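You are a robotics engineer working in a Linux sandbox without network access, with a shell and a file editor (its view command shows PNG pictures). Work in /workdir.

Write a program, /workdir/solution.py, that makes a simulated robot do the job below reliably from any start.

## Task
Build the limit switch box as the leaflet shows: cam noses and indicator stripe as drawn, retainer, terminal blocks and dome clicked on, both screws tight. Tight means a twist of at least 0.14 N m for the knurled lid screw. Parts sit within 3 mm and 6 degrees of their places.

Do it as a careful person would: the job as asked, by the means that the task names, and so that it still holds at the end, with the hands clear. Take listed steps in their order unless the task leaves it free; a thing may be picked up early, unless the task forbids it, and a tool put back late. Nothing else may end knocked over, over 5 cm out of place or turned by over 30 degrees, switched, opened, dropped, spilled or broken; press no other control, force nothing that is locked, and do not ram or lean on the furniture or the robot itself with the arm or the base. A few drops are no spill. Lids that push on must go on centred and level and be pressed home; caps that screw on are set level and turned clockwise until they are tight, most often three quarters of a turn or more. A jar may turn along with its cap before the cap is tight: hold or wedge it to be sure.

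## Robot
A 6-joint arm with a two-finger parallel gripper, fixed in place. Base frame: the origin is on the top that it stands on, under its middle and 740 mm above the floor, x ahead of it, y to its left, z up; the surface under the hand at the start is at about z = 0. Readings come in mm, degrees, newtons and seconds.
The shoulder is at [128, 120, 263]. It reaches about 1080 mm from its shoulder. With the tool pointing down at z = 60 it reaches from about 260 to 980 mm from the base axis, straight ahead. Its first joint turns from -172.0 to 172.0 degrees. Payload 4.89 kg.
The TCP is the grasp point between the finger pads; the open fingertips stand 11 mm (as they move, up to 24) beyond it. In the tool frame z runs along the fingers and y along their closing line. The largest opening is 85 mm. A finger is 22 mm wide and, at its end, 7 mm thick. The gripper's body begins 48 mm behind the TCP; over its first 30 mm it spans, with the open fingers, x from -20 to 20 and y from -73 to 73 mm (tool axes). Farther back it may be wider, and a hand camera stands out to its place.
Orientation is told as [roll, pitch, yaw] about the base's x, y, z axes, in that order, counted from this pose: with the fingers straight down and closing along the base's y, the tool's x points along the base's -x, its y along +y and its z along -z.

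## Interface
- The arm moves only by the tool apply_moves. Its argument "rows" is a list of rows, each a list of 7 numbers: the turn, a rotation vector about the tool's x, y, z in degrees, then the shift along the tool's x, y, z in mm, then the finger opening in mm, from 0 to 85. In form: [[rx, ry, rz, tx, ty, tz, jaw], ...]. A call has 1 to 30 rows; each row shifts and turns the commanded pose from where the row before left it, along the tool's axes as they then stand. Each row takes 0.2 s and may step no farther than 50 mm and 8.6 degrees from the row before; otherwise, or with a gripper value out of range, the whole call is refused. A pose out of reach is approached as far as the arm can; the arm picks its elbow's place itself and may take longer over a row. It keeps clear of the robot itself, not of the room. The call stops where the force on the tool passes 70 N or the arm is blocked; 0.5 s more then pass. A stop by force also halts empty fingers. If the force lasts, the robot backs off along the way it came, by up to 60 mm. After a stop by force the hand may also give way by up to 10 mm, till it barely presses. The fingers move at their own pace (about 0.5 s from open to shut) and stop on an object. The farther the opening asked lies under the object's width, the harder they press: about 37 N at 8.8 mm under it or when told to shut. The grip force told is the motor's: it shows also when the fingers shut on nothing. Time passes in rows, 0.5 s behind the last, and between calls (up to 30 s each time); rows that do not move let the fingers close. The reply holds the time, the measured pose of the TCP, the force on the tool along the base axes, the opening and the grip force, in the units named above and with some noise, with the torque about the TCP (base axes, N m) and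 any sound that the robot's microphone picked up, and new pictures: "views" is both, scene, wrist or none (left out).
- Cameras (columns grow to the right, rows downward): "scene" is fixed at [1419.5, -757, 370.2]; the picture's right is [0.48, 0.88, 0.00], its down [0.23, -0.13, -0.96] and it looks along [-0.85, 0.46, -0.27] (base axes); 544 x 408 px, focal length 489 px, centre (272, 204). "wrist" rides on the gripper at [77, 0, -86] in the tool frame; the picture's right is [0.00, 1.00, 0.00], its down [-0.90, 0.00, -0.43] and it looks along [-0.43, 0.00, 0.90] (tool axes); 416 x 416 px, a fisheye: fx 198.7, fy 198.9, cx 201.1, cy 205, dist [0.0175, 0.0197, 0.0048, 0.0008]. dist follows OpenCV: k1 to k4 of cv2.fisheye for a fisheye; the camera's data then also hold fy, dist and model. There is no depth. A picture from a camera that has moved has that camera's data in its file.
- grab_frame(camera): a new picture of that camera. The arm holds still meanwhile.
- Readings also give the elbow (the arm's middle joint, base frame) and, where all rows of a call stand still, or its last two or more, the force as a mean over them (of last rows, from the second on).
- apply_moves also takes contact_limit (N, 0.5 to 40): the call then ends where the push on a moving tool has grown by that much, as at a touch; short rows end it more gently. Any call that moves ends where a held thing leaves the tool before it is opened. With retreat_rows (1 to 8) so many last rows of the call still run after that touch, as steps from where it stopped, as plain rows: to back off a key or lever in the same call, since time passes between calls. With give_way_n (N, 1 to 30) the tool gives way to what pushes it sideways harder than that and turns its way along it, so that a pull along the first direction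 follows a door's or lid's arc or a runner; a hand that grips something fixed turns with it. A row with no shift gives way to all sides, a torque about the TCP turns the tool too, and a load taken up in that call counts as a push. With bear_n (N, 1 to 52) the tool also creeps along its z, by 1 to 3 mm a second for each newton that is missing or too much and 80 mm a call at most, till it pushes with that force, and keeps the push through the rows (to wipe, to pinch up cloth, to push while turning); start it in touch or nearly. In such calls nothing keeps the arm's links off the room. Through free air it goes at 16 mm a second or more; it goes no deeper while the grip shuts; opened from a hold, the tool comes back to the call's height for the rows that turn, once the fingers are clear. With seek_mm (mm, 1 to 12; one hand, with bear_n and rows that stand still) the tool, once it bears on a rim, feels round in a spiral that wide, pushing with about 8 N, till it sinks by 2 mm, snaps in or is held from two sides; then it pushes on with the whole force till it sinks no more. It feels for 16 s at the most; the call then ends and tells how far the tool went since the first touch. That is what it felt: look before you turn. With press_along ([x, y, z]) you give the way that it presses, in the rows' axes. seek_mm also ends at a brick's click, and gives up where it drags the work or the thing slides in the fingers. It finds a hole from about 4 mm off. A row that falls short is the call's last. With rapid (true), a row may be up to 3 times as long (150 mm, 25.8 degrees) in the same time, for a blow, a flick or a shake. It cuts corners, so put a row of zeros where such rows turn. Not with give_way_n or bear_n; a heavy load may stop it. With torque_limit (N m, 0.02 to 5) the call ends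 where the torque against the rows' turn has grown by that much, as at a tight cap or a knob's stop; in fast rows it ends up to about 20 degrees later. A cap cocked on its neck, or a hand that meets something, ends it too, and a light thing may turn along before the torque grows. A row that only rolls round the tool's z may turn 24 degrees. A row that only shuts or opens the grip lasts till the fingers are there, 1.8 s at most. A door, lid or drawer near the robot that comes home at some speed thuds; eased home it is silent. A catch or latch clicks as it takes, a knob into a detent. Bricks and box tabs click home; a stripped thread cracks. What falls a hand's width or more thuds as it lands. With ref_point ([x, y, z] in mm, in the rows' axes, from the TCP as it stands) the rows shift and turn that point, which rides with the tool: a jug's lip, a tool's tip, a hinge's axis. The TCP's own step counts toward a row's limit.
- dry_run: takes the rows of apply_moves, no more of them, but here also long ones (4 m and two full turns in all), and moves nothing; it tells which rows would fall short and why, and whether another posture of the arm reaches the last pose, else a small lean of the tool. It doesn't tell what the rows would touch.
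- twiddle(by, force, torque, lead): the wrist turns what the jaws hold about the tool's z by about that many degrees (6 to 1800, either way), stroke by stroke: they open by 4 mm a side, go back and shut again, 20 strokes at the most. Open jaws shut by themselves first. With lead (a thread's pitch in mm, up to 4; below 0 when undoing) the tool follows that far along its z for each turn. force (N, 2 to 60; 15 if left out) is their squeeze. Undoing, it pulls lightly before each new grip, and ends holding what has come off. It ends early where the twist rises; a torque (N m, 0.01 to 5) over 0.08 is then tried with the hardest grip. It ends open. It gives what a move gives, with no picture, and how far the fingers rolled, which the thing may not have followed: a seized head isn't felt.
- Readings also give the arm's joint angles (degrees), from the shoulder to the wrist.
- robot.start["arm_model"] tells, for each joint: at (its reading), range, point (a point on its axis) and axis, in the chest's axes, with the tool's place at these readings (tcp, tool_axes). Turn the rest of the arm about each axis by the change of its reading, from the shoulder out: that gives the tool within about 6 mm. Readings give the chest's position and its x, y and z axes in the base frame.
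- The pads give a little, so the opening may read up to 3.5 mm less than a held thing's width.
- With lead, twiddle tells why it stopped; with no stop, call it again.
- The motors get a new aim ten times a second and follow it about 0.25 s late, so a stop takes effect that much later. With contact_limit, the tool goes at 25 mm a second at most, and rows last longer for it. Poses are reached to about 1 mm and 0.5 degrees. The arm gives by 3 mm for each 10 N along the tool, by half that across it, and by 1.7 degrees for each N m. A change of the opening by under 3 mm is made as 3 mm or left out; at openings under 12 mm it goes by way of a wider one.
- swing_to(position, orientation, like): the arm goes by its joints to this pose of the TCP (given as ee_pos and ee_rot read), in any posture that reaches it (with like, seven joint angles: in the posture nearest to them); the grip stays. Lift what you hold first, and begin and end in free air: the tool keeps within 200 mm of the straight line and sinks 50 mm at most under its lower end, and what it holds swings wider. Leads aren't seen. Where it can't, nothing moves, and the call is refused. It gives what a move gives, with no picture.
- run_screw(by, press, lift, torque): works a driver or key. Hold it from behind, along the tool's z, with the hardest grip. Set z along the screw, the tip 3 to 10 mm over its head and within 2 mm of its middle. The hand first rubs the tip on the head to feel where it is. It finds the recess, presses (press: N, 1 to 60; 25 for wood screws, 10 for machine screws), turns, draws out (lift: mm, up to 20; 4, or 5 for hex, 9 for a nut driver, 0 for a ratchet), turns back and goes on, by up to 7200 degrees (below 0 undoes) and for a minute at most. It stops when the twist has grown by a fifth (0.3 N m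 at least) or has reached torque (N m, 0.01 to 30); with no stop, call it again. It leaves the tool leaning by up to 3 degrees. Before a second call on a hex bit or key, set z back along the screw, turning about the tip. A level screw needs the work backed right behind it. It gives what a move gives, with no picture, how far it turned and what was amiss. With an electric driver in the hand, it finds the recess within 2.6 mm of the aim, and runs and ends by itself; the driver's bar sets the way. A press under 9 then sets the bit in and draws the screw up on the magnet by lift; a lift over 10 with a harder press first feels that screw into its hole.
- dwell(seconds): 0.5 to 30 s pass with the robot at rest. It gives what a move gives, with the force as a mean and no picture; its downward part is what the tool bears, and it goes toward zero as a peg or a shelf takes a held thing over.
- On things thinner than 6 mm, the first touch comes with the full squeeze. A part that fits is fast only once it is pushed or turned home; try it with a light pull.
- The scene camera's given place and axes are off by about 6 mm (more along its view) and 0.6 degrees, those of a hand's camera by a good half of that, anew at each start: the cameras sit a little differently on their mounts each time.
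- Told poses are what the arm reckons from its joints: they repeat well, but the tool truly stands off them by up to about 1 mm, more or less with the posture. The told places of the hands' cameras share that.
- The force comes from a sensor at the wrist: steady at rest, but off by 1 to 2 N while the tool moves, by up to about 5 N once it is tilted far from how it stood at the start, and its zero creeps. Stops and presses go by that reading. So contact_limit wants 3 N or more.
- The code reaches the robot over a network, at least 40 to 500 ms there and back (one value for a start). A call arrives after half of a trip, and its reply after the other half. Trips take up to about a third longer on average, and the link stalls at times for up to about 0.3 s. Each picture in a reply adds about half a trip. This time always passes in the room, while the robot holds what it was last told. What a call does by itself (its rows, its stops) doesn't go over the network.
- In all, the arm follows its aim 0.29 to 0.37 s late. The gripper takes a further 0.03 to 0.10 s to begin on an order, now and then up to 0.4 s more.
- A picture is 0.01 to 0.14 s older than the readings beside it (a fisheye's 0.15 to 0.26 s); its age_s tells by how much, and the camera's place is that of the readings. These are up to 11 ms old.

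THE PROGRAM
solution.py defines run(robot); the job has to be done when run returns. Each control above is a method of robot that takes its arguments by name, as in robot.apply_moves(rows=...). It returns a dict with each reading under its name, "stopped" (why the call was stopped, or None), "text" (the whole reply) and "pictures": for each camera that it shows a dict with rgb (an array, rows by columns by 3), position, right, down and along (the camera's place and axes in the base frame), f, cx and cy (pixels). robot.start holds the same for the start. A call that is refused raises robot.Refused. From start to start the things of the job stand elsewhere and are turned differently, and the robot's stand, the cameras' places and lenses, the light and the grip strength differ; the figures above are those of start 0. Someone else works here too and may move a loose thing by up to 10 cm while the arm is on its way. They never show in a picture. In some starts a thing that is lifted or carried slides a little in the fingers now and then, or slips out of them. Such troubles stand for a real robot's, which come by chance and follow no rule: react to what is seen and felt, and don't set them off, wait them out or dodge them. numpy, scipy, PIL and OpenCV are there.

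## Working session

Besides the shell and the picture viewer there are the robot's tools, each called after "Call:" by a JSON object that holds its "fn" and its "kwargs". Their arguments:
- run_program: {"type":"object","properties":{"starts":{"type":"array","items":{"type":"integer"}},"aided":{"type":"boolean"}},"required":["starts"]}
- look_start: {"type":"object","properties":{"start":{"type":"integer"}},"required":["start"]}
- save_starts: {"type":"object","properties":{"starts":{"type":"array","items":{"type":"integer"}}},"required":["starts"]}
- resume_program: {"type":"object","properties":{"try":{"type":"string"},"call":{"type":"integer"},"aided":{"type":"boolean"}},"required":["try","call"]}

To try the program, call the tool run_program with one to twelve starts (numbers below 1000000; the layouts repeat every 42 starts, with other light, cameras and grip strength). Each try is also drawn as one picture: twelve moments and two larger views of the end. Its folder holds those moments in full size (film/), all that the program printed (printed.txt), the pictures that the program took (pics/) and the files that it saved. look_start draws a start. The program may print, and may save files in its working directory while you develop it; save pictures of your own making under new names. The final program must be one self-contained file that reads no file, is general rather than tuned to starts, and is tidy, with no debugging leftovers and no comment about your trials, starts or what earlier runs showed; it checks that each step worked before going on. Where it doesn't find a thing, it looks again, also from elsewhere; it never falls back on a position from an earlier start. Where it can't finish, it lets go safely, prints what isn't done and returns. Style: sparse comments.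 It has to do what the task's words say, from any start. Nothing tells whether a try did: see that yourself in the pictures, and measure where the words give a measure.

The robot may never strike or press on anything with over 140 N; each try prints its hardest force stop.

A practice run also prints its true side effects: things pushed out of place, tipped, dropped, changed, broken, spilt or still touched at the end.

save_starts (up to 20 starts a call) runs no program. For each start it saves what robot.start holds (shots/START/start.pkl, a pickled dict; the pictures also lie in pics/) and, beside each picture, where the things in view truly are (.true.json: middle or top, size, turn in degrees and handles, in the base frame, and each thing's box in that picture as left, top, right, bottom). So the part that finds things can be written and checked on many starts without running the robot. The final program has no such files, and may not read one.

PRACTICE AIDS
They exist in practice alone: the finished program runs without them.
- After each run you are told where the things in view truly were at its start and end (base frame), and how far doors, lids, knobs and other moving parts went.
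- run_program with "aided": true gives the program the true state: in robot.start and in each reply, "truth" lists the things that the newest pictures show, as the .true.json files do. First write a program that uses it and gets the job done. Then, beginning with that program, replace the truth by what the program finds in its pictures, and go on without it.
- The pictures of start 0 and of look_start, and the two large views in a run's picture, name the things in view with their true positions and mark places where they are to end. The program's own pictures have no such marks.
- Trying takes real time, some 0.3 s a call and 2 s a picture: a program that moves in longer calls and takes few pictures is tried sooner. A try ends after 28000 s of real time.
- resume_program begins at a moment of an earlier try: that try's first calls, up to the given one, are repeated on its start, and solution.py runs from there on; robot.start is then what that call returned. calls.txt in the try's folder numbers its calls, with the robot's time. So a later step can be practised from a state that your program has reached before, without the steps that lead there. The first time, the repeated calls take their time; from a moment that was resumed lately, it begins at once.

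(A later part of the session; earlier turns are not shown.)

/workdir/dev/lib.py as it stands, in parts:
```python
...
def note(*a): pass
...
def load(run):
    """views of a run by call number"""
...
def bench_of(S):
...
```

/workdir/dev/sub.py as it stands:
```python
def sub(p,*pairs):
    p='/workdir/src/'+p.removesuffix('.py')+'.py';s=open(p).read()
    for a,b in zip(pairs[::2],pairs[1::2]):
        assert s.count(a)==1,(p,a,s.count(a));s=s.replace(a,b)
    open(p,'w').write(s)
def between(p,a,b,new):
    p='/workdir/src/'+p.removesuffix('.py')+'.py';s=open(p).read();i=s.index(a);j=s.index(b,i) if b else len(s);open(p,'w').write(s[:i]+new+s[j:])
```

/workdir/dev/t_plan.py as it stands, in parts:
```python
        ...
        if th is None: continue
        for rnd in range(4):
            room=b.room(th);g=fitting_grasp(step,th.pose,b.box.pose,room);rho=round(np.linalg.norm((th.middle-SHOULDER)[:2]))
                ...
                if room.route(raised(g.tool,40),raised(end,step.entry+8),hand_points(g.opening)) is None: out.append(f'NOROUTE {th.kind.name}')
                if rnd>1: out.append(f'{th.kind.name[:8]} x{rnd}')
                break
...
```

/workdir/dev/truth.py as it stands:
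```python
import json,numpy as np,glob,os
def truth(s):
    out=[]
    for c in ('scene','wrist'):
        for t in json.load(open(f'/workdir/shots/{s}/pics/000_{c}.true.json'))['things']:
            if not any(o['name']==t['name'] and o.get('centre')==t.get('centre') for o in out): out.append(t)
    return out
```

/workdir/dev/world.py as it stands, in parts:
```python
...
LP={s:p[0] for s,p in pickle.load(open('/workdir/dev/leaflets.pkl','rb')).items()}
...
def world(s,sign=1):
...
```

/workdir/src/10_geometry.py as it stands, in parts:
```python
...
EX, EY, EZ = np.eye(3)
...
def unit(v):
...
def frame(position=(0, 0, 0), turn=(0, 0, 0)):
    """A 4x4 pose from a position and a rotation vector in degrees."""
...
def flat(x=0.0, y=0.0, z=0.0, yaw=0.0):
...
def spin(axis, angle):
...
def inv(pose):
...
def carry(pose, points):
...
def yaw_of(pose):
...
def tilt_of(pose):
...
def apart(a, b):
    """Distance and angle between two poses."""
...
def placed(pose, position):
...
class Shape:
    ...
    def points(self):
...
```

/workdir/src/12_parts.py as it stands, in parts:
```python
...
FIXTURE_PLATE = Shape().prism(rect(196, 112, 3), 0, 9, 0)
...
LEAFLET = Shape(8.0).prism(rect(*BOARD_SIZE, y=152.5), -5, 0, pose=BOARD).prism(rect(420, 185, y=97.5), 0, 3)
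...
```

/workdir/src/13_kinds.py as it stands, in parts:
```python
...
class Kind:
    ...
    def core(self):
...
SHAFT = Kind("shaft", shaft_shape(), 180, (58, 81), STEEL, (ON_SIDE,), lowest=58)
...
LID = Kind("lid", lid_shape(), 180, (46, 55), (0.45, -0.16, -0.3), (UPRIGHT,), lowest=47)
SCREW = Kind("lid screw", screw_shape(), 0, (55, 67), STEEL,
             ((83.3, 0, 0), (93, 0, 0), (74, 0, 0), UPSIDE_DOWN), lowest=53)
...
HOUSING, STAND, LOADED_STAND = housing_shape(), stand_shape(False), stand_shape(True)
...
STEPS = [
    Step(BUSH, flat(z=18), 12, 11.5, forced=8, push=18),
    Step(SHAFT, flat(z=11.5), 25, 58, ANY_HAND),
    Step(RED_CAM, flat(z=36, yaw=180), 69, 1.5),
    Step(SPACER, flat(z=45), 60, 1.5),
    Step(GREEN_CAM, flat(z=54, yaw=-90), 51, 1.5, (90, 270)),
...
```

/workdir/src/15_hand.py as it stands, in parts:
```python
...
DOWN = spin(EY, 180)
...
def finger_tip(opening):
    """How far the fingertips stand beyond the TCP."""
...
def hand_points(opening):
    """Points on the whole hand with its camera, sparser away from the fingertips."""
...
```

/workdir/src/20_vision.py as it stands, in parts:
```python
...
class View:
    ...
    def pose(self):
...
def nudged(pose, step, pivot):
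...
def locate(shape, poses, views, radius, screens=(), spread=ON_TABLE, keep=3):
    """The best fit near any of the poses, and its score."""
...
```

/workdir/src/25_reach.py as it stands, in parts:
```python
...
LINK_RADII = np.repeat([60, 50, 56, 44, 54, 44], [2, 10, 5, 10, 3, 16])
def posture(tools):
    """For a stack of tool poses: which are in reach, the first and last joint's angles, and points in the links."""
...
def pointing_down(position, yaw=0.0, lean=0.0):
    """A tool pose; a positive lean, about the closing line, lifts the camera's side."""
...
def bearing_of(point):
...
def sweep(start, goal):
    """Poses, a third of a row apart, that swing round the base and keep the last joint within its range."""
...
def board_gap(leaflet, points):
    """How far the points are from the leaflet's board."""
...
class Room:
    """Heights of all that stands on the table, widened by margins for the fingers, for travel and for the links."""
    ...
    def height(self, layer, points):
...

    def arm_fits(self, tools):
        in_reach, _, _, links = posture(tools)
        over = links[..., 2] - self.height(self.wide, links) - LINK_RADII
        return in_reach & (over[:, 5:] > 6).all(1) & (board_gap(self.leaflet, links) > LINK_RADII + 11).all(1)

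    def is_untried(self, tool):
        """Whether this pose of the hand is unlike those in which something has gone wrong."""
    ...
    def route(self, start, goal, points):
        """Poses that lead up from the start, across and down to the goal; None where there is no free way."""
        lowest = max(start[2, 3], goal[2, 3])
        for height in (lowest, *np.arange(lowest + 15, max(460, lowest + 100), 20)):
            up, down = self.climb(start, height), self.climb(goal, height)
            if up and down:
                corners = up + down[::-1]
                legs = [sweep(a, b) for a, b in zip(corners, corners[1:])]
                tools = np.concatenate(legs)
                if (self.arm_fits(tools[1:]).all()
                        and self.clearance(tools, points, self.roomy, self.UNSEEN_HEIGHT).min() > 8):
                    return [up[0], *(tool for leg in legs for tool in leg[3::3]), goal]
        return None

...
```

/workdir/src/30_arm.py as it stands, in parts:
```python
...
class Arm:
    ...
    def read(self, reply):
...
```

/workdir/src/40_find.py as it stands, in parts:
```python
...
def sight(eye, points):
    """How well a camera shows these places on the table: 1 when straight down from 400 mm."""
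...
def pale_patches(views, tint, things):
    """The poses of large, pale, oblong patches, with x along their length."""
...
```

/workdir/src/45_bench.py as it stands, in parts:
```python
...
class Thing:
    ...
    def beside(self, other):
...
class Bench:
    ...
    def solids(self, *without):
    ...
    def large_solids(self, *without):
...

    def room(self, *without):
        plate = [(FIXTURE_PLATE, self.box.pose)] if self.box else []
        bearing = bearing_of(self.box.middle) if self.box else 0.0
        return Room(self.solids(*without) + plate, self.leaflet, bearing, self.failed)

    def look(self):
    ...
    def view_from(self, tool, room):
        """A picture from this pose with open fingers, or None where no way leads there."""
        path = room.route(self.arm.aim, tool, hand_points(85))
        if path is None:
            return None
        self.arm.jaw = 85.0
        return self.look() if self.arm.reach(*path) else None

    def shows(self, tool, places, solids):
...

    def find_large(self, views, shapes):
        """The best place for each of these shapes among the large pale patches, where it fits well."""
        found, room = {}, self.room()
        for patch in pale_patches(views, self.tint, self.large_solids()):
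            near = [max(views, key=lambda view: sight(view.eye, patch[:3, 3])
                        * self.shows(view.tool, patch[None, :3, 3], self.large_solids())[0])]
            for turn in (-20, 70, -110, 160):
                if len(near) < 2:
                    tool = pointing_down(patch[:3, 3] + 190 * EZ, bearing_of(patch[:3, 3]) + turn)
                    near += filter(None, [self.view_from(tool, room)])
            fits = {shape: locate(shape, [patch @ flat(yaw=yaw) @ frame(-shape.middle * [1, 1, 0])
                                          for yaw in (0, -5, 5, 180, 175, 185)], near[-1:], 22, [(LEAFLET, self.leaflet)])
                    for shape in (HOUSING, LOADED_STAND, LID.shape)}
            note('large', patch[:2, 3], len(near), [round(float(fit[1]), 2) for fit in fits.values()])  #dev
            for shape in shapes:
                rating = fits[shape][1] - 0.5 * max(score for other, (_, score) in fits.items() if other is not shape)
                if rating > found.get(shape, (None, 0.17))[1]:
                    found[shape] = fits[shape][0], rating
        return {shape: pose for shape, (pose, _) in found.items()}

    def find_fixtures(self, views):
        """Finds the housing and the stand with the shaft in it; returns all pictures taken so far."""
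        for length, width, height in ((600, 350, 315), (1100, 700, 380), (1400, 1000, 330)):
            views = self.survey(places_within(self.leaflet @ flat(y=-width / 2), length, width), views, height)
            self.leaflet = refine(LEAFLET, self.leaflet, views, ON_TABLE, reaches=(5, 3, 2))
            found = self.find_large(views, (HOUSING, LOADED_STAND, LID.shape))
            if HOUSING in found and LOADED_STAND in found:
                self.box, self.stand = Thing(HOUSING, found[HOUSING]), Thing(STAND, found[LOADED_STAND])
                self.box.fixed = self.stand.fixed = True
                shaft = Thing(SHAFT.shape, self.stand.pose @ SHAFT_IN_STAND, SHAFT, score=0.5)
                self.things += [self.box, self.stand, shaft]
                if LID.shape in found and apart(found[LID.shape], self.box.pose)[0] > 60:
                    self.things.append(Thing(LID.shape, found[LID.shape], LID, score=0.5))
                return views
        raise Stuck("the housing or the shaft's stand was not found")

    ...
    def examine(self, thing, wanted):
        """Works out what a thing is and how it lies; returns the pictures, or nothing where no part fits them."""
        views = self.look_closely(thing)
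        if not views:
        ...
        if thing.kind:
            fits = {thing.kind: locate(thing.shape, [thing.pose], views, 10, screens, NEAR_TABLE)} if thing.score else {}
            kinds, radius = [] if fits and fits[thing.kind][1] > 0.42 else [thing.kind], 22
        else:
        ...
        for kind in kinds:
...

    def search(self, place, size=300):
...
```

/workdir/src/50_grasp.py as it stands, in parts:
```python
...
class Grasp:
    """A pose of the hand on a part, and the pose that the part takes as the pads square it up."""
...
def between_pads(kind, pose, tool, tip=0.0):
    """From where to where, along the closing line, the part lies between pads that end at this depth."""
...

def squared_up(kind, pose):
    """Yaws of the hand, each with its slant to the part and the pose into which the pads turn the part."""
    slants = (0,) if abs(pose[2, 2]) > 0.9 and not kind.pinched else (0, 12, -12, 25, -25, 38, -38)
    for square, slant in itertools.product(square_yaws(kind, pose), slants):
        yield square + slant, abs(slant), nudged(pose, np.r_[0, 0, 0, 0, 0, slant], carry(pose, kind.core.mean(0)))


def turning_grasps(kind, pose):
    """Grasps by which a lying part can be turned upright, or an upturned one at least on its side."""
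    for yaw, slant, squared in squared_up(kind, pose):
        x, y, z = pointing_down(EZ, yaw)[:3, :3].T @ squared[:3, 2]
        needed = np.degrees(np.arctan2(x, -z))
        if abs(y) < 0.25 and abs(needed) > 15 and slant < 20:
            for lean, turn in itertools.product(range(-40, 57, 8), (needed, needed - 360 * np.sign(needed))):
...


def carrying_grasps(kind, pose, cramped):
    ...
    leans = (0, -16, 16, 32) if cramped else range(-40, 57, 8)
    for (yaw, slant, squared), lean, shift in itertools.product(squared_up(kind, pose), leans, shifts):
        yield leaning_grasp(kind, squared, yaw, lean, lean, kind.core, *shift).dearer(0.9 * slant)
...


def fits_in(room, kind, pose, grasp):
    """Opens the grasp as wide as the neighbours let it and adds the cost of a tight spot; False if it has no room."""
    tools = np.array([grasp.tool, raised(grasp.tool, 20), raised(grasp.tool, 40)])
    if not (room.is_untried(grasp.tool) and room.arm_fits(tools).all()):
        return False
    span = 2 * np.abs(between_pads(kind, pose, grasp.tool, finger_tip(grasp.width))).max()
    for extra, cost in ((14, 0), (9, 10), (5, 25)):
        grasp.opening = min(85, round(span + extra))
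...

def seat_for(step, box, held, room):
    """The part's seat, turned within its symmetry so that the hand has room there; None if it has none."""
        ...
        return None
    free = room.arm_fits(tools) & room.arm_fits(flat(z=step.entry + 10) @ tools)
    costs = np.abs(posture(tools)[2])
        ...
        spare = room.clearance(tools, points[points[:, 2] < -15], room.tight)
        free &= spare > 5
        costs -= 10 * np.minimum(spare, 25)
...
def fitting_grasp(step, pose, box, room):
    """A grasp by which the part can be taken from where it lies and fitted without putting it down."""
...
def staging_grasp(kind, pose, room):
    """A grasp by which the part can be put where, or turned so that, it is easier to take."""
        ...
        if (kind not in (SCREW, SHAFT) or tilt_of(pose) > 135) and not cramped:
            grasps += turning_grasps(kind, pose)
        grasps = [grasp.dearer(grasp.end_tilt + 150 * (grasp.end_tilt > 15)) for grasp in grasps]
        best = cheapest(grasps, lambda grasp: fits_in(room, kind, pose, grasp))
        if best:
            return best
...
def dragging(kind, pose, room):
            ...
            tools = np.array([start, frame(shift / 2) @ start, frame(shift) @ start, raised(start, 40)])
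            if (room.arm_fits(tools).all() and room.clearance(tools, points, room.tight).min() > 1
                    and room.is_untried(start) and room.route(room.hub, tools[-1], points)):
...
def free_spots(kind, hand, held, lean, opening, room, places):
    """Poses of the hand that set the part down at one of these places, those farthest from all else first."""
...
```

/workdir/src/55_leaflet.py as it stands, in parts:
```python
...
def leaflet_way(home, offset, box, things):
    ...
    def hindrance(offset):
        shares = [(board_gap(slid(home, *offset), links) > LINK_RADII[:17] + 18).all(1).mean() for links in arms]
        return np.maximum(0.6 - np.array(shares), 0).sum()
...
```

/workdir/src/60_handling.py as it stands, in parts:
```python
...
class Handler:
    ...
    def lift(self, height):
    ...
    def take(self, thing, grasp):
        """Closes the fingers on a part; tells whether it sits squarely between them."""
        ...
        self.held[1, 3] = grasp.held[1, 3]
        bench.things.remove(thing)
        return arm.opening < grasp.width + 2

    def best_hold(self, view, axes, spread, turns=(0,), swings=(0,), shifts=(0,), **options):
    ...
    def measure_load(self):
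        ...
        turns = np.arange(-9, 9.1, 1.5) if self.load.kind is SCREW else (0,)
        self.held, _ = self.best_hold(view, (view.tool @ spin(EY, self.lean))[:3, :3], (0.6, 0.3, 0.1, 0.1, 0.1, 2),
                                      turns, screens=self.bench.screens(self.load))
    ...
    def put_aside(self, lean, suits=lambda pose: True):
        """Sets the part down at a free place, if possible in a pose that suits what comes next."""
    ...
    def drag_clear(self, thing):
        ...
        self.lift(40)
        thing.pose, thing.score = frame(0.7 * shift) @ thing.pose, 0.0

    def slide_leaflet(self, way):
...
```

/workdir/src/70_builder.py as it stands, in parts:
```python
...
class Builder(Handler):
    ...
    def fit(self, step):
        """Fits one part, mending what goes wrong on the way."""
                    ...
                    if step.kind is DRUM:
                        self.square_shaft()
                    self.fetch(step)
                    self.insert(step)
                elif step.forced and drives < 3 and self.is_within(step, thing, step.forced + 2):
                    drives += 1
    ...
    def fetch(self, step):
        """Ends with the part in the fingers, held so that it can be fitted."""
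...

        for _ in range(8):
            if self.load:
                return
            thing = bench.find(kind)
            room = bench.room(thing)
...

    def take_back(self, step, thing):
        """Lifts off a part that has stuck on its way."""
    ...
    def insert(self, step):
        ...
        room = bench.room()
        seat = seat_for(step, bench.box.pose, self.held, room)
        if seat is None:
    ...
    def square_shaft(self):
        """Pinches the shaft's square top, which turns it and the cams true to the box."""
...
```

View /workdir/v/a.jpg

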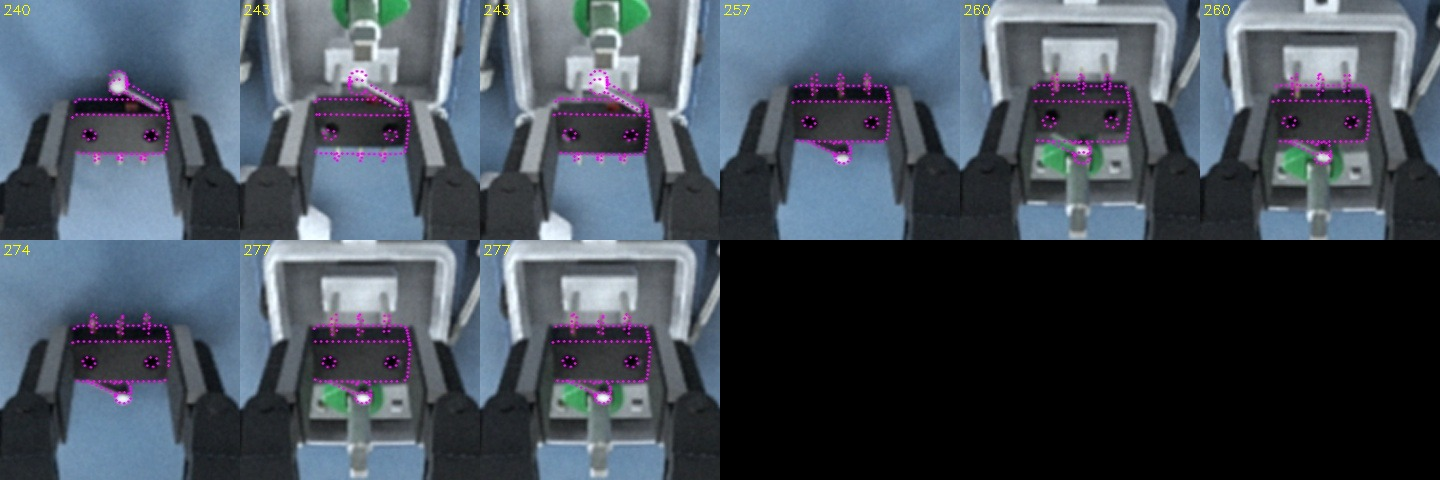

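```bash
cd /workdir && cat dev/lib.py | head -30; cat > /tmp/t.py <<'E'
exec(open('/workdir/dev/lib.py').read());exec(open('/workdir/dev/world.py').read())
import re
def poses(run,a,b):
    out=[]
    for l in open(f'/workdir/runs/{run}/trace.txt'):
        w=l.split()
        if w[0]!='#' and a<=int(w[0])<=b and ' p=' in l:
            p=eval(re.search(r' p=(\[[^]]*\])',l).group(1));r=eval(re.search(r' r=(\[[^]]*\])',l).group(1))
            T=placed(DOWN,p);T[:3,:3]=Rotation.from_euler('xyz',r,degrees=True).as_matrix()@DOWN[:3,:3];out.append((w[0],T,'leant' in l))
    return out
S=pickle.load(open('/workdir/runs/023_start91/log.pkl','rb'))['states'][0];home=np.array(S['home']);print(home[:3,3],yaw_of(home),LP[7][:3,3],LP[20][:3,3],yaw_of(LP[20]))
for run,Ls in (('023_start91',[home,home@flat(12.9,-1.2),LP[7]]),('023_start62',[LP[20]])):
    P=poses(run,8,40)
    for (n0,a,_),(n,b,le) in zip(P,P[1:]):
        T=sweep(a,b);links=posture(T)[3];o=[]
        for L in Ls:
            g=board_gap(L,links)-LINK_RADII;i,j=np.unravel_index(g.argmin(),g.shape);o.append(f'{g.min():.0f}@{i}/{len(T)},link{j}')
        if le or g.min()<40: print(run,n,b[:3,3],le,o)
E
python3 /tmp/t.py; grep -h -o 'leaflet middle[^;]*' runs/02[12]_start49/*.txt | head; ls runs/023_start62; sed -n '/^def find_leaflet/,/^def /p' src/40_find.py; grep -n -A8 '^BOARD' src/*.py
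```

```text
import glob,pickle,sys,json,time
sys.path.insert(0,'/workdir/dev')
from vis import mont,grid,plane
for _f in sorted(glob.glob('/workdir/src/*.py')): exec(compile(open(_f).read(),_f,'exec'))
def mk(l,mount):
    if 'tool' in l: T=l['tool']
    else:
        p=l['pic'];T=frame(p['position']);T[:3,:3]=Rotation.from_matrix(np.column_stack([p[k] for k in ('right','down','along')])).as_matrix();T=frame([.7,-.63,0])@T@inv(CAMERA)
    v=View(l['pic'],T,l['opening'],mount);v.tag=l['tag'];return v
def crop(v,P,half,n=400):
    c=v.project(np.array([P],float))[0];s=n/(2*half)
    M=np.array([[s,0,n/2-s*c[0]],[0,s,n/2-s*c[1]]])
    return cv2.warpAffine(v.rgb.astype(np.uint8),M,(n,n),flags=cv2.INTER_CUBIC),M
def draw(v,items,P=None,mm=None,n=400,seek=False):
    P=items[0][1][:3,3] if P is None else np.array(P,float)
    mm=mm or 1.35*np.abs(items[0][0].points).max()+4
    im,M=crop(v,P,min(208,mm*200/np.linalg.norm(P-v.eye)),n)
    for it in items:
        _,px,nr,w=v.contour(it[0],it[1],it[2] if len(it)>2 else ())
        for p in px@M[:,:2].T+M[:,2]: cv2.circle(im,(int(p[0]*8),int(p[1]*8)),8,(255,0,255),-1,cv2.LINE_AA,3)
    return im
np.set_printoptions(suppress=True,precision=2,linewidth=170)
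def note(*a): pass
def sketch(*a): pass
from PIL import Image
def load(run):
    """views of a run by call number"""
    D=pickle.load(open(f'/workdir/runs/{run}/log.pkl','rb'));F=sorted(glob.glob(f'/workdir/runs/{run}/pics/*_wrist.png'),key=lambda f:int(f.split('/')[-1].split('_')[0]))
    F=F[-len(D['log']):];V={}
    for l,f in zip(D['log'],F):
[ 455.   -135.57    0.79] -5.520297824047308 [ 451. -134.    0.] [426.11 -88.9    0.01] -3.8826430372403475
023_start91 18 [ 522.3 -393.1  315.3] False ['32@6/7,link1', '44@6/7,link1', '28@6/7,link1']
023_start91 20 [ 499.9 -381.7  190. ] False ['29@9/10,link1', '41@9/10,link1', '25@9/10,link1']
023_start91 22 [ 722.8 -260.9  190.2] False ['29@0/19,link1', '41@0/19,link1', '25@0/19,link1']
023_start91 24 [ 734.9 -538.5  315. ] False ['12@21/22,link3', '21@21/22,link4', '9@21/22,link3']
023_start91 26 [ 398.4 -287.1  314.8] False ['12@0/28,link3', '21@0/28,link4', '9@0/28,link3']
023_start91 28 [ 482.3 -454.6  315.1] False ['16@15/16,link1', '28@15/16,link1', '11@15/16,link1']
023_start91 30 [481.8  48.9 315.3] False ['16@0/40,link1', '28@0/40,link1', '11@0/40,link1']
023_start91 32 [ 398.5 -202.6  315.3] False ['38@21/22,link1', '50@21/22,link1', '34@21/22,link1']
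023_start91 34 [ 566.1 -622.2  314.9] True ['14@33/34,link1', '26@33/34,link1', '9@33/34,link1']
023_start91 35 [ 651.  -622.9  315. ] False ['13@36/37,link3', '23@36/37,link3', '9@0/37,link1']
023_start91 37 [ 313.6 -118.8  316.3] False ['13@0/43,link3', '23@0/43,link3', '10@0/43,link3']
023_start91 39 [ 482.6 -287.   315.7] False ['31@0/31,link1', '42@0/31,link1', '26@0/31,link1']
023_start62 15 [ 507.3 -175.6  363.4] False ['23@75/76,link1']
023_start62 16 [ 507.4 -175.7  315.6] False ['23@6/7,link1']
023_start62 18 [423.6 -91.7 315.5] False ['23@0/34,link1']
023_start62 20 [ 723.9 -212.6  190. ] False ['30@0/34,link1']
023_start62 22 [ 739.5 -402.2  315.5] True ['13@15/16,link2']
023_start62 23 [ 740.3 -316.6  314.6] False ['13@0/34,link2']
023_start62 25 [ 656.1 -317.3  315.6] False ['18@33/34,link1']
023_start62 27 [486.9 102.6 316.5] False ['18@0/37,link1']
023_start62 30 [ 488.2 -149.5  314.9] False ['26@24/25,link1']
023_start62 32 [ 572.4 -232.7  314.8] False ['21@33/34,link1']
023_start62 34 [404.  -65.  314.2] False ['21@0/31,link1']
023_start62 36 [ 824.4 -317.   315.1] False ['15@33/34,link3']
023_start62 38 [319.1  18.2 314.6] False ['15@0/46,link3']
calls.txt
film
film.png
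log.pkl
pics
printed.txt
solution.py
trace.txt
def find_leaflet(views, tint):
    """The leaflet's pose, and a score that is over 0.5 where it is plain to see."""
    pale = [paleness(view, tint) * open_view(view) for view in views]
    guesses = np.array(list(itertools.product(range(100, 1000, 45), range(-900, 800, 45), range(0, 360, 15))), float)
    step = np.array([45, 45, 15])
    for blur, margin, count in ((6, 45, 24), (4, 25, 10), (2, 12, 5), (1, 6, 3)):
        maps = [cv2.GaussianBlur(image, (0, 0), blur) for image in pale]
        chosen = best_apart(guesses, leaflet_scores(guesses, views, maps, margin), count, step * 1.5)
        step = step / 2.5
        guesses = (chosen[:, None] + np.array(list(itertools.product(range(-3, 4), repeat=3))) * step).reshape(-1, 3)
    fits = []
    for (x, y, yaw), fill in zip(chosen, leaflet_scores(chosen, views, maps, margin) / len(views)):
        pose = refine(LEAFLET, flat(x, y, 0, yaw), views, np.array([10, 10, 0.1, 0, 0, 3]), reaches=(5, 4, 3, 2, 2))
        fits.append((pose, match_score(LEAFLET, pose, views) * np.clip(fill / 15, 0, 1)))
    return max(fits, key=lambda fit: fit[1])


# ---------------------------------------------------------------- the table seen from above

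GROUND_CELL = 2.5
GROUND = np.dstack(np.meshgrid(np.arange(-100, 1200, GROUND_CELL), np.arange(-1100, 900, GROUND_CELL), 6.0))


def sight(eye, points):
src/12_parts.py:103:BOARD = frame((0, 0, 2), (60, 0, 0))
src/12_parts.py:104:BOARD_SIZE = np.array([420.0, 305.0])
src/12_parts.py-105-LEAFLET = Shape(8.0).prism(rect(*BOARD_SIZE, y=152.5), -5, 0, pose=BOARD).prism(rect(420, 185, y=97.5), 0, 3)
src/12_parts.py-106-
src/12_parts.py-107-
src/12_parts.py-108-def leaflet_bulk():
src/12_parts.py-109-    """The leaflet in small pieces, so that heights and silhouettes follow it closely."""
src/12_parts.py-110-    shape = Shape().prism(rect(330, 50, y=170), 0, 70, 0)
src/12_parts.py-111-    for x in np.linspace(-157.5, 157.5, 4):
src/12_parts.py-112-        shape.prism(rect(105, 190, x=x, y=95), 0, 4, 0)
```

```bash
cd /workdir && cat > /tmp/t.py <<'E'
exec(open('/workdir/dev/lib.py').read())
for s in (91,62,72,88,85,76,83,52,57,64,75,97):
    D=pickle.load(open(f'/workdir/runs/023_start{s}/log.pkl','rb'));last=None;o=[]
    for l in D['log'][:24]:
        for t in l['truth'] or []:
            if 'leaflet' in t['name']:
                P=flat(*t['centre'][:2],0,t['yaw'])@flat(y=-95);v=(round(P[0,3],1),round(P[1,3],1),round(t['yaw'],1))
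                if v!=last: o.append((l['tag'],*map(float,v)));last=v
    h=np.array(D['states'][0]['home']) if D['states'] else None
    print(s,o[:3],'est',None if h is None else (h[:2,3],round(yaw_of(h),1)))
print([t for t in D['log'][0]['truth'] if 'leaf' in t['name']])
E
python3 /tmp/t.py; grep -E '^(2[0-3]) ' runs/023_start62/calls.txt | cut -c1-200
```

```text
91 [] est (array([ 455.  , -135.57]), np.float64(-5.5))
62 [] est None
72 [] est (array([ 407.18, -138.57]), np.float64(-3.8))
88 [] est (array([ 489.94, -142.87]), np.float64(-0.9))
85 [] est (array([ 395.77, -136.82]), np.float64(1.1))
76 [] est (array([ 383.96, -142.95]), np.float64(7.2))
83 [] est (array([ 502.43, -165.88]), np.float64(-1.6))
52 [] est (array([399.24, 280.52]), np.float64(45.2))
57 [] est (array([ 544.39, -125.36]), np.float64(3.8))
64 [] est (array([504.46, 195.72]), np.float64(40.7))
75 [] est (array([ 588.15, -106.13]), np.float64(3.8))
97 [] est (array([692.37,  13.52]), np.float64(-45.8))
[]
20 47.5 s apply_moves
21 47.6 s grab_frame
22 51.7 s apply_moves
23 55.4 s apply_moves
```

```bash
cd /workdir && for r in 021_start49 021_start46 021_start43 021_start34 021_start44; do python3 -c "
import pickle,numpy as np
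S=pickle.load(open('runs/$r/log.pkl','rb'))['states'][0];print('$r',np.array(S['home'])[:2,3].round(1),end=' ')"; grep -m1 '^# .* leaflet [0-9]' runs/$r/trace.txt; done; grep -h leant runs/0*/trace.txt | grep upper | sed -E 's/ T=.*g=[0-9.]+//' | cut -c1-170 | head -20; ls runs/023_start91/pics | sed -n 1,8p
```

```text
021_start49 [ 455.5 -133.6] # 40 leaflet 2 0.6 [ 1.8 -4.1 -2.9] 0.4
021_start46 [ 488.5 -142.4] # 40 leaflet 2 0.5 [-4.7 -3.5  0.4] 0.2
021_start43 [ 395.4 -139.7] # 39 leaflet 2 0.55 [ 8.7 -8.6 -1.9] -0.1
021_start34 [ 376.3 -142.1] # 43 leaflet 2 0.44 [ 3.6 -6.3 -2.4] -0.1
021_start44 [ 418.7 -122.6] # 45 leaflet 2 0.42 [-1.6 -3.7 -1. ] 0.1
22 apply_m {n:13, j:85} t=52.2 p=[652.9, -531.7, 315.2] r=[0.0, 0.2, -61.9] F=[0.05, -0.47, -0.33] the upper arm leant on something, up to 11 N
22 apply_m {n:11, j:85} t=51.7 p=[739.5, -402.2, 315.5] r=[0.0, -0.2, -50.5] F=[0.47, 0.3, 0.45] the upper arm leant on something, up to 4 N
34 apply_m {n:15, j:85} t=74.4 p=[566.1, -622.2, 314.9] r=[0.1, -0.1, -70.9] F=[0.06, -0.45, 0.64] the upper arm leant on something, up to 10 N
000_scene.json
000_scene.png
000_wrist.json
000_wrist.png
003_wrist.json
003_wrist.png
006_wrist.json
006_wrist.png
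```

```bash
cd /workdir && python3 - <<'E'
exec(open('dev/sub.py').read())
sub('25_reach','''    def arm_fits(self, tools):
        in_reach, _, _, links = posture(tools)
        over = links[..., 2] - self.height(self.wide, links) - LINK_RADII
        return in_reach & (over[:, 5:] > 6).all(1) & (board_gap(self.leaflet, links) > LINK_RADII + 11).all(1)
''','''    def arm_fits(self, tools, reserve=1.0):
        """Which poses the arm can take; the reserve is for those that are chosen ahead and may yet shift a little."""
        in_reach, _, last, links = posture(tools)
        over = links[..., 2] - self.height(self.wide, links) - LINK_RADII
        return (in_reach & (np.abs(last) < 168 - 4 * reserve) & (over[:, 5:] > 6 + 3 * reserve).all(1)
                & (board_gap(self.leaflet, links) > LINK_RADII + 12 + 12 * reserve).all(1))
''','self.arm_fits(tools[1:]).all()','self.arm_fits(tools[1:], 0).all()')
sub('55_leaflet','LINK_RADII[:17] + 18','LINK_RADII[:17] + 26')
sub('50_grasp','def seat_for(step, box, held, room):','def seat_for(step, box, held, room, reserve=1.0):',
'free = room.arm_fits(tools) & room.arm_fits(flat(z=step.entry + 10) @ tools)','free = room.arm_fits(tools, reserve) & room.arm_fits(flat(z=step.entry + 10) @ tools, reserve)',
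'free &= spare > 5','free &= spare > 3 + 3 * reserve',
'''def squared_up(kind, pose):
    """Yaws of the hand, each with its slant to the part and the pose into which the pads turn the part."""
    slants = (0,) if abs(pose[2, 2]) > 0.9 and not kind.pinched else (0, 12, -12, 25, -25, 38, -38)
''','''def squared_up(kind, pose, slants):
    """Yaws of the hand, each with its slant to the part and the pose into which the pads turn the part."""
    slants = (0,) if abs(pose[2, 2]) > 0.9 and not kind.pinched else slants
''',
'''    for yaw, slant, squared in squared_up(kind, pose):
        x, y, z''','''    for yaw, slant, squared in squared_up(kind, pose, (0,) if kind in (SCREW, SHAFT) else (0, 12, -12)):
        x, y, z''',' and abs(needed) > 15 and slant < 20:',' and abs(needed) > 15:',
'''    for (yaw, slant, squared), lean, shift in itertools.product(squared_up(kind, pose), leans, shifts):''',
'''    yaws = squared_up(kind, pose, (0, 12, -12, 25, -25, 38, -38))
    for (yaw, slant, squared), lean, shift in itertools.product(yaws, leans, shifts):''')
sub('60_handling','spin(EY, self.lean)','spin(EY, -self.lean)',
'''        thing.pose, thing.score = frame(0.7 * shift) @ thing.pose, 0.0
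''','''        bench.things.remove(thing)
        bench.unsettled.append(thing.middle)
''')
sub('45_bench','''    def room(self, *without):
        plate = [(FIXTURE_PLATE, self.box.pose)] if self.box else []
        bearing = bearing_of(self.box.middle) if self.box else 0.0
        return Room(self.solids(*without) + plate, self.leaflet, bearing, self.failed)
''','''    def room(self, *without, more=()):
        plate = [(FIXTURE_PLATE, self.box.pose)] if self.box else []
        bearing = bearing_of(self.box.middle) if self.box else 0.0
        return Room([*self.solids(*without), *plate, *more], self.leaflet, bearing, self.failed)
''','else [thing.kind], 22','else [thing.kind], 36 if thing.kind is SCREW else 22')
between('45_bench','    def find_large(','    def find_fixtures(','''    def find_large(self, views, shapes):
        """The best place for each of these shapes among the large pale patches, where it fits well."""
        rated, room = [], self.room()
        for patch in pale_patches(views, self.tint, self.large_solids()):
            near = [max(views, key=lambda view: sight(view.eye, patch[:3, 3])
                        * self.shows(view.tool, patch[None, :3, 3], self.large_solids())[0])]
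            for turn in (-20, 70, -110, 160):
                if len(near) < 2:
                    tool = pointing_down(patch[:3, 3] + 190 * EZ, bearing_of(patch[:3, 3]) + turn)
                    near += filter(None, [self.view_from(tool, room)])
            guesses = [patch @ flat(yaw=yaw) for yaw in (0, -5, 5, 180, 175, 185)]
            fits = {shape: locate(shape, [guess @ frame(-shape.middle * [1, 1, 0]) for guess in guesses], near[-1:], 22,
                                  [(LEAFLET, self.leaflet)]) for shape in (HOUSING, LOADED_STAND, LID.shape)}
            note('large', patch[:2, 3], len(near), [round(float(fit[1]), 2) for fit in fits.values()])  #dev
            for shape in shapes:
                rival = max(score for other, (_, score) in fits.items() if other is not shape)
                rated.append((fits[shape][1] - 0.5 * rival, shape, fits[shape][0]))
        found = {}
        for shape in shapes:
            options = [(rating, pose) for rating, other, pose in rated if other is shape and rating > 0.17]
            if shape is LOADED_STAND:
                options = [option for option in options if apart(option[1], found.get(HOUSING, option[1]))[0] < 330]
            if options:
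                found[shape] = max(options, key=lambda option: option[0])[1]
        return found

''')
sub('45_bench','''        path = room.route(self.arm.aim, tool, hand_points(85))
''','''        path = room.route(self.arm.aim, tool, hand_points(85)) if room.arm_fits(tool[None])[0] else None
''')
sub('70_builder','''                        self.square_shaft()
                    self.fetch(step)''','''                        self.square_shaft()
                    if step.kind is LID and self.retries < 3 and not self.load:
                        self.clear_screws(step)
                    self.fetch(step)''',
'''        for _ in range(8):
            if self.load:
                return
''','''        if self.load and self.load.kind is not kind:
            self.put_aside(self.lean)
        for _ in range(8):
            if self.load:
                return
''',
'seat = seat_for(step, bench.box.pose, self.held, room)','seat = seat_for(step, bench.box.pose, self.held, room, reserve=0.1)',
'''    def take_back(self''','''    def clear_screws(self, step):
        """Moves screws away from the box that the hand could not take there once the lid is on."""
        bench = self.bench
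        loose = [thing for thing in bench.things if not thing.fixed]
        later = bench.room(*loose, more=[(LID.shape, bench.box.pose @ step.seat)])

        def suits(pose):
            return fitting_grasp(STEPS[self.done + 1], pose, bench.box.pose, later)

        for thing in loose:
            if thing in bench.things and thing.kind in (None, SCREW) and thing.beside(bench.box) < 170:
                if bench.examine(thing, SCREW) and thing.kind is SCREW and not suits(thing.pose):
                    grasp = staging_grasp(SCREW, thing.pose, bench.room(thing))
                    note('clear screw', thing.middle, grasp and round(grasp.cost))  #dev
                    if grasp:
                        self.take(thing, grasp)
                        self.lift(30)
                        self.put_aside(grasp.lean, suits)

    def take_back(self''')
s=open('dev/t_plan.py').read().replace('''        for rnd in range(4):''','''        if step.kind is LID:
            later=b.room(*[t for t in b.things if not t.fixed],more=[(LID.shape,b.box.pose@step.seat)]);su=lambda p: fitting_grasp(STEPS[13],p,b.box.pose,later)
            for t in b.things:
                if t.kind is SCREW and t.beside(b.box)<170 and not su(t.pose):
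                    room=b.room(t);h=staging_grasp(SCREW,t.pose,room);out.append(f'clear {h and round(h.cost)}')
                    if h: T=list(itertools.islice(free_spots(SCREW,h.tool,h.held,h.lean,h.opening,room,b.places),150));t.pose=next(itertools.chain((x for x in T if su(x@h.held)),T))@h.held
        for rnd in range(4):''').replace("if rnd>1:","if rnd>1 or (rnd and th.kind is SCREW):").replace("if g:\n","if not g and th.kind is SCREW: out.append(f'stage {round(h.cost)}')\n            if g:\n")
open('dev/t_plan.py','w').write(s)
E
python3 dev/make.py dev; (timeout 570 python3 dev/t_plan.py $(seq 0 20) > /tmp/a.txt & timeout 570 python3 dev/t_plan.py $(seq 21 41) > /tmp/b.txt; wait); cat /tmp/a.txt /tmp/b.txt | sed -E 's/ \| (yellow t|grey ter|blue ter) x2//g; s/ (yellow t|grey ter|blue ter) x2//; s/lid scre/S/g'
```

```text
0 3s | stage 234 | S x1 | stage 235 | S x1
1 3s WAY (220, 0, 0) 0s | stage 234 | S x1
2 3s WAY (160, 40, 0) 0s | stage 234 | S x1
3 2s clear 234 | stage 275 | S x1
4 2s WAY (140, 0, 0) 0s | clear 234
5 2s | clear 234 | stage 276 | S x1
6 3s WAY (120, 0, 0) 0s | clear 245 | stage 249 | S x1
7 2s WAY (140, 20, 10) 0s | stage 234 | S x1
8 3s | clear 234 | clear 234
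9 2s | stage 234 | S x1 | stage 234 | S x1
10 4s clear None | NONE Sw 658
11 3s WAY (140, 0, 0) 0s | clear 234
12 3s WAY (140, 20, 5) 0s | clear 234 | stage 234 | S x1
13 2s
14 2s stage 264 | S x1
15 2s stage 234 | S x1
16 2s stage 240 | S x1
17 2s WAY (180, 0, 10) 0s | clear 234 | stage 234 | S x1
18 3s WAY (60, 0, 0) 0s | stage 234 | S x1 | stage 249 | S x1
19 2s stage 234 | S x1
20 2s WAY (140, 0, 15) 0s | stage 234 | S x1 | stage 254 | S x1
21 3s WAY (120, 0, 0) 0s | stage 234 | S x1 | stage 234 | S x1
22 2s WAY (220, 0, 5) 0s | clear 247 | stage 234 | S x1
23 2s clear 234 | stage 234 | S x1
24 2s 
25 2s clear 234
26 2s clear 234
27 3s WAY (40, 20, 0) 0s | stage 238 | S x1 | stage 234 | S x1
28 2s WAY (120, 20, 0) 0s | stage 234 | S x1
29 3s WAY (140, 0, 0) 0s | stage 234 | S x1 | stage 234 | S x1
30 3s WAY (180, 0, 15) 0s | clear 234
31 2s clear 234 | stage 240 | S x1
32 3s WAY (120, 20, 10) 0s
33 4s | clear None | clear 234 | NONE Sw 685
34 3s WAY (240, 0, 5) 0s | stage 256 | S x1 | stage 234 | S x1
35 2s WAY (120, 0, 0) 0s | clear 234 | stage 238 | S x1
36 2s WAY (160, 0, 10) 0s | clear 273 | stage 234 | S x1
37 3s | clear 249 | stage 304 | S x1
38 2s clear 234 | stage 293 | S x1
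39 3s WAY (160, 0, 0) 0s | stage 234 | S x1 | stage 276 | S x1
40 2s WAY (60, 20, 0) 0s
41 3s WAY (120, 20, 0) 0s | clear 348 | stage 234 | S x1
```

```bash
cd /workdir && cat > /tmp/t.py <<'E'
exec(open('/workdir/dev/lib.py').read());exec(open('/workdir/dev/world.py').read())
for s in (10,33,7):
    b=world(s)
    for t in b.things:
        if t.kind is SCREW:
            loc=inv(b.box.pose)@t.pose
            g=staging_grasp(SCREW,t.pose,b.room(t));print(s,'tip',loc[:3,3],'head',carry(loc,EZ*61),'bare',g and round(g.cost),[(o.kind.name if o.kind else 'fix',round(o.beside(t))) for o in b.things if o is not t and o.beside(t)<110])
print(FIXTURE_PLATE.points.min(0),FIXTURE_PLATE.points.max(0),HOUSING.points.min(0),HOUSING.points.max(0),STAND.points.min(0),STAND.points.max(0))
E
python3 /tmp/t.py; cat src/15_hand.py; grep -E 'drag|found lid|fitting|staging|examine' runs/023_start52/trace.txt | tail -22 | cut -c1-120;  grep -E 'drag|found lid' runs/023_start91/trace.txt
```

```text
10 tip [-130.92  239.66    2.22] head [-164.84  189.36    8.6 ] bare 234 []
10 tip [ 89.11 -55.36  12.86] head [ 29.37 -66.97   8.6 ] bare None [('fix', 83), ('insulator', 99)]
33 tip [104.66  17.43   2.22] head [108.89 -43.08   8.6 ] bare None [('fix', 108), ('bush', 72), ('lid screw', 53)]
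33 tip [174.22 -55.86   2.22] head [146.67  -1.81   8.6 ] bare 234 [('bush', 70), ('indicator drum', 110), ('yellow terminal block', 103), ('lid screw', 53)]
7 tip [10.51 61.54  2.22] head [67.51 82.29  8.6 ] bare 259 [('fix', 84), ('bush', 84), ('green cam', 93)]
7 tip [-71.95 140.91   2.22] head [-119.1   179.09    8.6 ] bare 234 [('green cam', 93), ('insulator', 66)]
[-98. -56.   0.] [98. 56.  9.] [-94.5 -52.5   9. ] [94.5 52.5 68. ] [-25.  -19.7   0. ] [125.   19.7  28. ]


# ---------------------------------------------------------------- the hand

DOWN = spin(EY, 180)
SIDEWAYS = np.array([[0, 0, 1, 0], [1, 0, 0, 0], [0, 1, 0, 0], [0, 0, 0, 1]], float)
CAMERA = frame((77, 0, -86), (0, -25.5, 0)) @ flat(yaw=90)
PAD_HALF_WIDTH, PAD_LENGTH = 11.0, 38.0


def finger_tip(opening):
    """How far the fingertips stand beyond the TCP."""
    return np.sqrt(57.15 ** 2 - (opening / 2 - 5.5) ** 2) - 32.7


def hand_shape(opening):
    return rounded_hand(round(opening * 2) / 2)


@functools.cache
def rounded_hand(opening):
    """Fingers, links and palm in the tool frame; outlines are in y and z."""
    y, tip = opening / 2, finger_tip(opening)
    knuckle = 66 + opening * 0.05
    pieces = [(11.0, [(y, tip), (y + 7, tip), (y + 7, tip - 38), (y, tip - 38)]),
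              (8.0, [(y + 7, tip - 6), (y + 13.5, tip - 8), (y + 13.5, tip - 40), (y + 7, tip - 40)]),
              (14.0, [(y + 2, tip - 38), (y + 14, tip - 38), (y + 31, tip - 45), (knuckle, -72),
                      (knuckle - 6, -88), (y + 2, tip - 50)]),
              (20.0, [(y + 1, tip - 38), (y + 13, tip - 38), (y + 13, tip - 50), (20, -85), (5, -85),
                      (y + 1, tip - 50)])]
    shape = Shape()
    for (half, outline), side in itertools.product(pieces, (1, -1)):
        shape.prism(hull(np.array(outline) * [side, 1]), -half, half, weight=0, pose=SIDEWAYS)
    palm = hull([(-25, -48), (25, -48), (43, -78), (-43, -78), (38, -100), (-38, -100)])
    return shape.prism(palm, -15, 15, weight=0, pose=SIDEWAYS)


@functools.cache
def hand_points(opening):
    """Points on the whole hand with its camera, sparser away from the fingertips."""
    body = Shape().prism(circle(44), -170, -78, 0).prism(rect(24, 42, x=-48), -112, -70, 0)
    body.prism(rect(66, 36, x=69), -150, -80, 0)
    points = np.vstack([hand_shape(opening).skin, body.skin])
    near = points[:, 2] > -15
    _, sparse = np.unique(np.round(points[~near] / 9), axis=0, return_index=True)
    return np.vstack([points[near], points[~near][sparse], hand_shape(opening).points, body.points])
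# 472 found lid [512.7   8.6  -0.3] 170 0 0.78
# 472 fitting 0 0 0 62
# 495 examine [366.2 205.   12. ] {shaft:(0.22 0.22), insulato:(0.39 0.34), grey ter:(0.25 0.25), lid scre:(0.6 0.6), do
# 495 found lid screw [326.3 209.5   2.5] 86 83 0.6
# 495 drag [ 27. -18.   0.]
# 503 examine [378.6 194.7   6.4] {lid scre:(0.52 0.52)}
# 503 found lid screw [352.5 191.9   2.2] 88 83 0.52
# 503 fitting 77 40 -43 31
# 537 examine [692.5 152.5  12. ] {shaft:(0.34 0.34), insulato:(0.36 0.36), grey ter:(0.3 0.3), lid scre:(0.62 0.62), do
# 537 found lid screw [718.1 186.5  15.1] -36 95 0.62
# 537 drag [ 18. -27.   0.]
# 545 examine [711.5 140.   12.3] {lid scre:(0.61 0.61)}
# 545 found lid screw [727.9 173.9   2.4] -39 83 0.61
# 545 staging 338 40 40 26
# 559 examine [789.9  46.6   6.8] {lid scre:(0.65 0.65)}
# 559 found lid screw [809.6  84.1   3.3] -51 83 0.65
# 559 fitting 60 48 -35 31
# 600 examine [821.2 462.5  12. ] {bush:(0.22 0.21), yellow t:(0.26 0.26), indicato:(0.8 0.8)}
# 600 fitting 0 0 0 44
# 623 examine [383.8 205.   12. ] {shaft:(0.02 0.01), insulato:(0.01 -0.04), grey ter:(0.01 0.01), lid scre:(0.05 0.04),
# 636 examine [545.  318.8  12. ] {shaft:(0.07 0.06), insulato:(0.2 0.2), lid scre:(0.11 0.11), dome:(0.56 0.56)}
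# 636 fitting 0 0 0 55
# 487 found lid [ 377.5 -490.8   -0.6] 151 0 0.77
# 510 found lid screw [ 511.4 -310.1    2.4] 110 83 0.58
# 543 found lid screw [ 429.1 -230.     1.9] -129 83 0.64
# 543 drag [36.  0.  0.]
# 552 found lid screw [ 461.2 -235.8    2.9] -134 83 0.68
# 566 found lid screw [ 260.2 -456.2    1.7] 150 83 0.58
```

```bash
cd /workdir && python3 - <<'E'
exec(open('dev/sub.py').read())
between('70_builder','    def clear_screws(','    def take_back(','')
sub('70_builder','''                    if step.kind is LID and self.retries < 3 and not self.load:
                        self.clear_screws(step)
''','','''        if self.load and self.load.kind is not kind:
            self.put_aside(self.lean)
''','')
sub('45_bench','def room(self, *without, more=()):','def room(self, *without):','Room([*self.solids(*without), *plate, *more], ','Room(self.solids(*without) + plate, ')
sub('50_grasp','''def fits_in(''','''def face_grasps(pose):
    """Grasps that pinch the head of a lying screw between its two faces, just over the shank."""
    head, (x, y, z) = carry(pose, SCREW.core.mean(0)), pose[:3, 2]
    level = nudged(pose, np.r_[0, 0, 0, unit(np.array([-y, x, 0])) * np.degrees(np.arcsin(z))], head)
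    width = np.ptp(SCREW.held)
    for flip, lean in itertools.product((0, 180), (0, -15, 15, -28, 28)):
        tool = pointing_down(head + 3.5 * EZ, np.degrees(np.arctan2(-x, y)) + flip, lean)
        yield Grasp(tool @ frame((0, 0, -finger_tip(width))), level, width, 45 + abs(lean), lean, lean)


def fits_in(''','''            grasps += turning_grasps(kind, pose)
''','''            grasps += turning_grasps(kind, pose)
        elif kind is SCREW and not cramped:
            grasps += face_grasps(pose)
''')
s=open('dev/t_plan.py').read();i=s.index('        if step.kind is LID:');j=s.index('        for rnd in range(4):');s=s[:i]+s[j:]
s=s.replace("f'stage {round(h.cost)}'","f'stage {round(h.cost)} w{h.width:.0f}'");open('dev/t_plan.py','w').write(s)
E
python3 dev/make.py dev; (timeout 570 python3 dev/t_plan.py $(seq 0 20) > /tmp/a.txt & timeout 570 python3 dev/t_plan.py $(seq 21 41) > /tmp/b.txt; wait); cat /tmp/a.txt /tmp/b.txt | sed -E 's/ \| (yellow t|grey ter|blue ter) x2//g; s/ (yellow t|grey ter|blue ter) x2//; s/\| lid scre x1//g; s/stage 234 w17/./g; s/WAY[^|]*//' | tr '\n' ';'
cat > /tmp/t.py <<'E'
exec(open('/workdir/dev/lib.py').read())
for run,k,P in (('023_start52',13,flat(326.3,209.5,2.5,86)@spin(EX,83)),('023_start52',14,flat(718.1,186.5,15.1,-36)@spin(EX,95)),('023_start91',14,flat(429.1,-230,1.9,-129)@spin(EX,83)),('023_start75',13,flat(654.5,-302.7,1.8,5)@spin(EX,83))):
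    b=bench_of(pickle.load(open(f'/workdir/runs/{run}/log.pkl','rb'))['states'][k]);m=carry(P,SCREW.shape.middle)
    th=min(b.things,key=lambda t:np.linalg.norm(t.middle-m));g=staging_grasp(SCREW,P,b.room(th))
    print(run,g and (round(g.cost),g.width,g.lean,g.opening),'leaflet frame',carry(inv(b.leaflet),carry(P,EZ*61)),carry(inv(b.leaflet),P[:3,3]))
E
python3 /tmp/t.py
```

```text
0 3s | .  | stage 235 w17 ;1 2s | . ;2 3s | . ;3 2s stage 275 w17  | stage 235 w17 ;4 2s | . ;5 2s | stage 276 w17  | . ;6 3s | stage 249 w17  | stage 245 w17 ;7 2s | . ;8 3s | .  | . ;9 2s | .  | . ;10 2s stage 315 w12 ;11 2s | . ;12 3s | .  | . ;13 2s;14 2s stage 264 w17 ;15 2s . ;16 2s stage 240 w17 ;17 2s | .  | . ;18 3s | .  | stage 249 w17 ;19 2s . ;20 2s | .  | stage 254 w17 ;21 3s | .  | . ;22 2s | stage 247 w5  | . ;23 2s .  | . ;24 1s ;25 2s . ;26 2s . ;27 3s | stage 238 w17  | . ;28 2s | . ;29 2s | .  | . ;30 3s | stage 234 w5 ;31 2s stage 240 w17  | stage 246 w17 ;32 3s ;33 2s | stage 300 w12  | . ;34 3s | stage 256 w17  | . ;35 2s | .  | stage 238 w17 ;36 2s | .  | stage 273 w17 ;37 3s | stage 276 w17  | stage 304 w5 ;38 2s .  | stage 293 w17 ;39 3s | .  | stage 276 w17 ;40 2s ;41 3s | stage 315 w12  | . ;023_start52 None leaflet frame [-62.24 -44.09   8.44] [-101.79    1.76    1.01]
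023_start52 (315, np.int64(12), -15, 85) leaflet frame [  97.79 -301.84    8.29] [ 157.84 -292.57   13.61]
023_start91 None leaflet frame [-235.76  -82.02    6.64] [-192.3  -124.17   -0.8 ]
023_start75 (300, np.int64(12), 0, 28) leaflet frame [  54.32 -261.09    7.15] [  53.08 -200.56   -0.28]
```

```bash
cd /workdir && python3 - <<'E'
exec(open('dev/sub.py').read())
sub('50_grasp','def fits_in(room, kind, pose, grasp):','def fits_in(room, kind, pose, grasp, reserve=1.0):',
'room.is_untried(grasp.tool) and room.arm_fits(tools).all()','room.is_untried(grasp.tool) and room.arm_fits(tools, reserve).all()',
'''    span = 2 * np.abs(between_pads(kind, pose, grasp.tool, finger_tip(grasp.width))).max()
''','''    span = min(2 * np.abs(between_pads(kind, pose, grasp.tool, finger_tip(grasp.width))).max(), grasp.width + 22)
''','lambda grasp: fits_in(room, kind, pose, grasp))','lambda grasp: fits_in(room, kind, pose, grasp, 0.4 if cramped else 1))',
'        elif kind is SCREW and not cramped:','        elif kind is SCREW and tilt_of(pose) < 135:',
'if (room.arm_fits(tools).all() and room.clearance','if (room.arm_fits(tools, 0.4).all() and room.clearance',
'pointing_down(head + 3.5 * EZ,','pointing_down(head + EZ * (3.5 + max(0, -14 * z)),')
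E
python3 /tmp/t.py; python3 dev/make.py resume 023_start75 13 15
```

```text
023_start52 None leaflet frame [-62.24 -44.09   8.44] [-101.79    1.76    1.01]
023_start52 (315, np.int64(12), -15, 48) leaflet frame [  97.79 -301.84    8.29] [ 157.84 -292.57   13.61]
023_start91 None leaflet frame [-235.76  -82.02    6.64] [-192.3  -124.17   -0.8 ]
023_start75 (300, np.int64(12), 0, 28) leaflet frame [  54.32 -261.09    7.15] [  53.08 -200.56   -0.28]
resume at call 476
```

Call:
{"fn": "resume_program", "kwargs": {"try": "023_start75", "call": 476, "aided": true}}

```text
start 75: the program ran to its end; ended at 1461 s after 97 calls; force stops 0; side effects: none; picture: runs/024_start75/film.png
truly, at the start (base frame, mm): shaft bush middle [698.0, -277.0, 9.0], turned 60.0 degrees; cam shaft middle [715.0, -205.0, 51.0], turned 0.0 degrees; red cam middle [669.0, -466.0, 5.0], turned 105.0 degrees; cam spacer middle [751.0, -566.0, 5.0], turned 78.0 degrees; green cam middle [621.0, -472.0, 5.0], turned 65.0 degrees; microswitch middle [334.0, -559.0, 5.0], turned -148.0 degrees; microswitch middle [453.0, -192.0, 5.0], turned 176.0 degrees; switch insulator middle [304.0, -182.0, 4.0], turned 27.0 degrees; switch box lid middle [320.0, -340.0, 30.0], turned 114.0 degrees; indicator drum middle [816.0, -370.0, 8.0], turned -170.0 degrees; switch retainer middle [152.0, -302.0, 6.0], turned -11.0 degrees; grey terminal block middle [735.0, -506.0, 8.0], turned 72.0 degrees; blue terminal block middle [552.0, -436.0, 8.0], turned -105.0 degrees; yellow terminal block middle [810.0, -323.0, 8.0], turned -97.0 degrees; knurled lid screw middle [657.0, -336.0, 6.0], turned 94.0 degrees; knurled lid screw middle [709.0, -346.0, 6.0], turned -63.0 degrees
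truly, at the end (base frame, mm): cam shaft middle [550.0, -320.0, 58.0], turned 0.0 degrees; switch box lid middle [550.0, -320.0, 64.0], turned 180.0 degrees; indicator drum middle [816.0, -370.0, 8.0], turned -170.0 degrees; knurled lid screw middle [478.0, -320.0, 59.0], turned 116.0 degrees; knurled lid screw middle [622.0, -320.0, 59.0], turned 86.0 degrees; clear dome middle [515.0, -166.0, 13.0], turned -12.0 degrees; limit switch box leaflet middle [583.0, -8.0, 133.0], turned 4.0 degrees
calls 573 pics 25 real 364 cpu 39 done 15 mishaps 0
```

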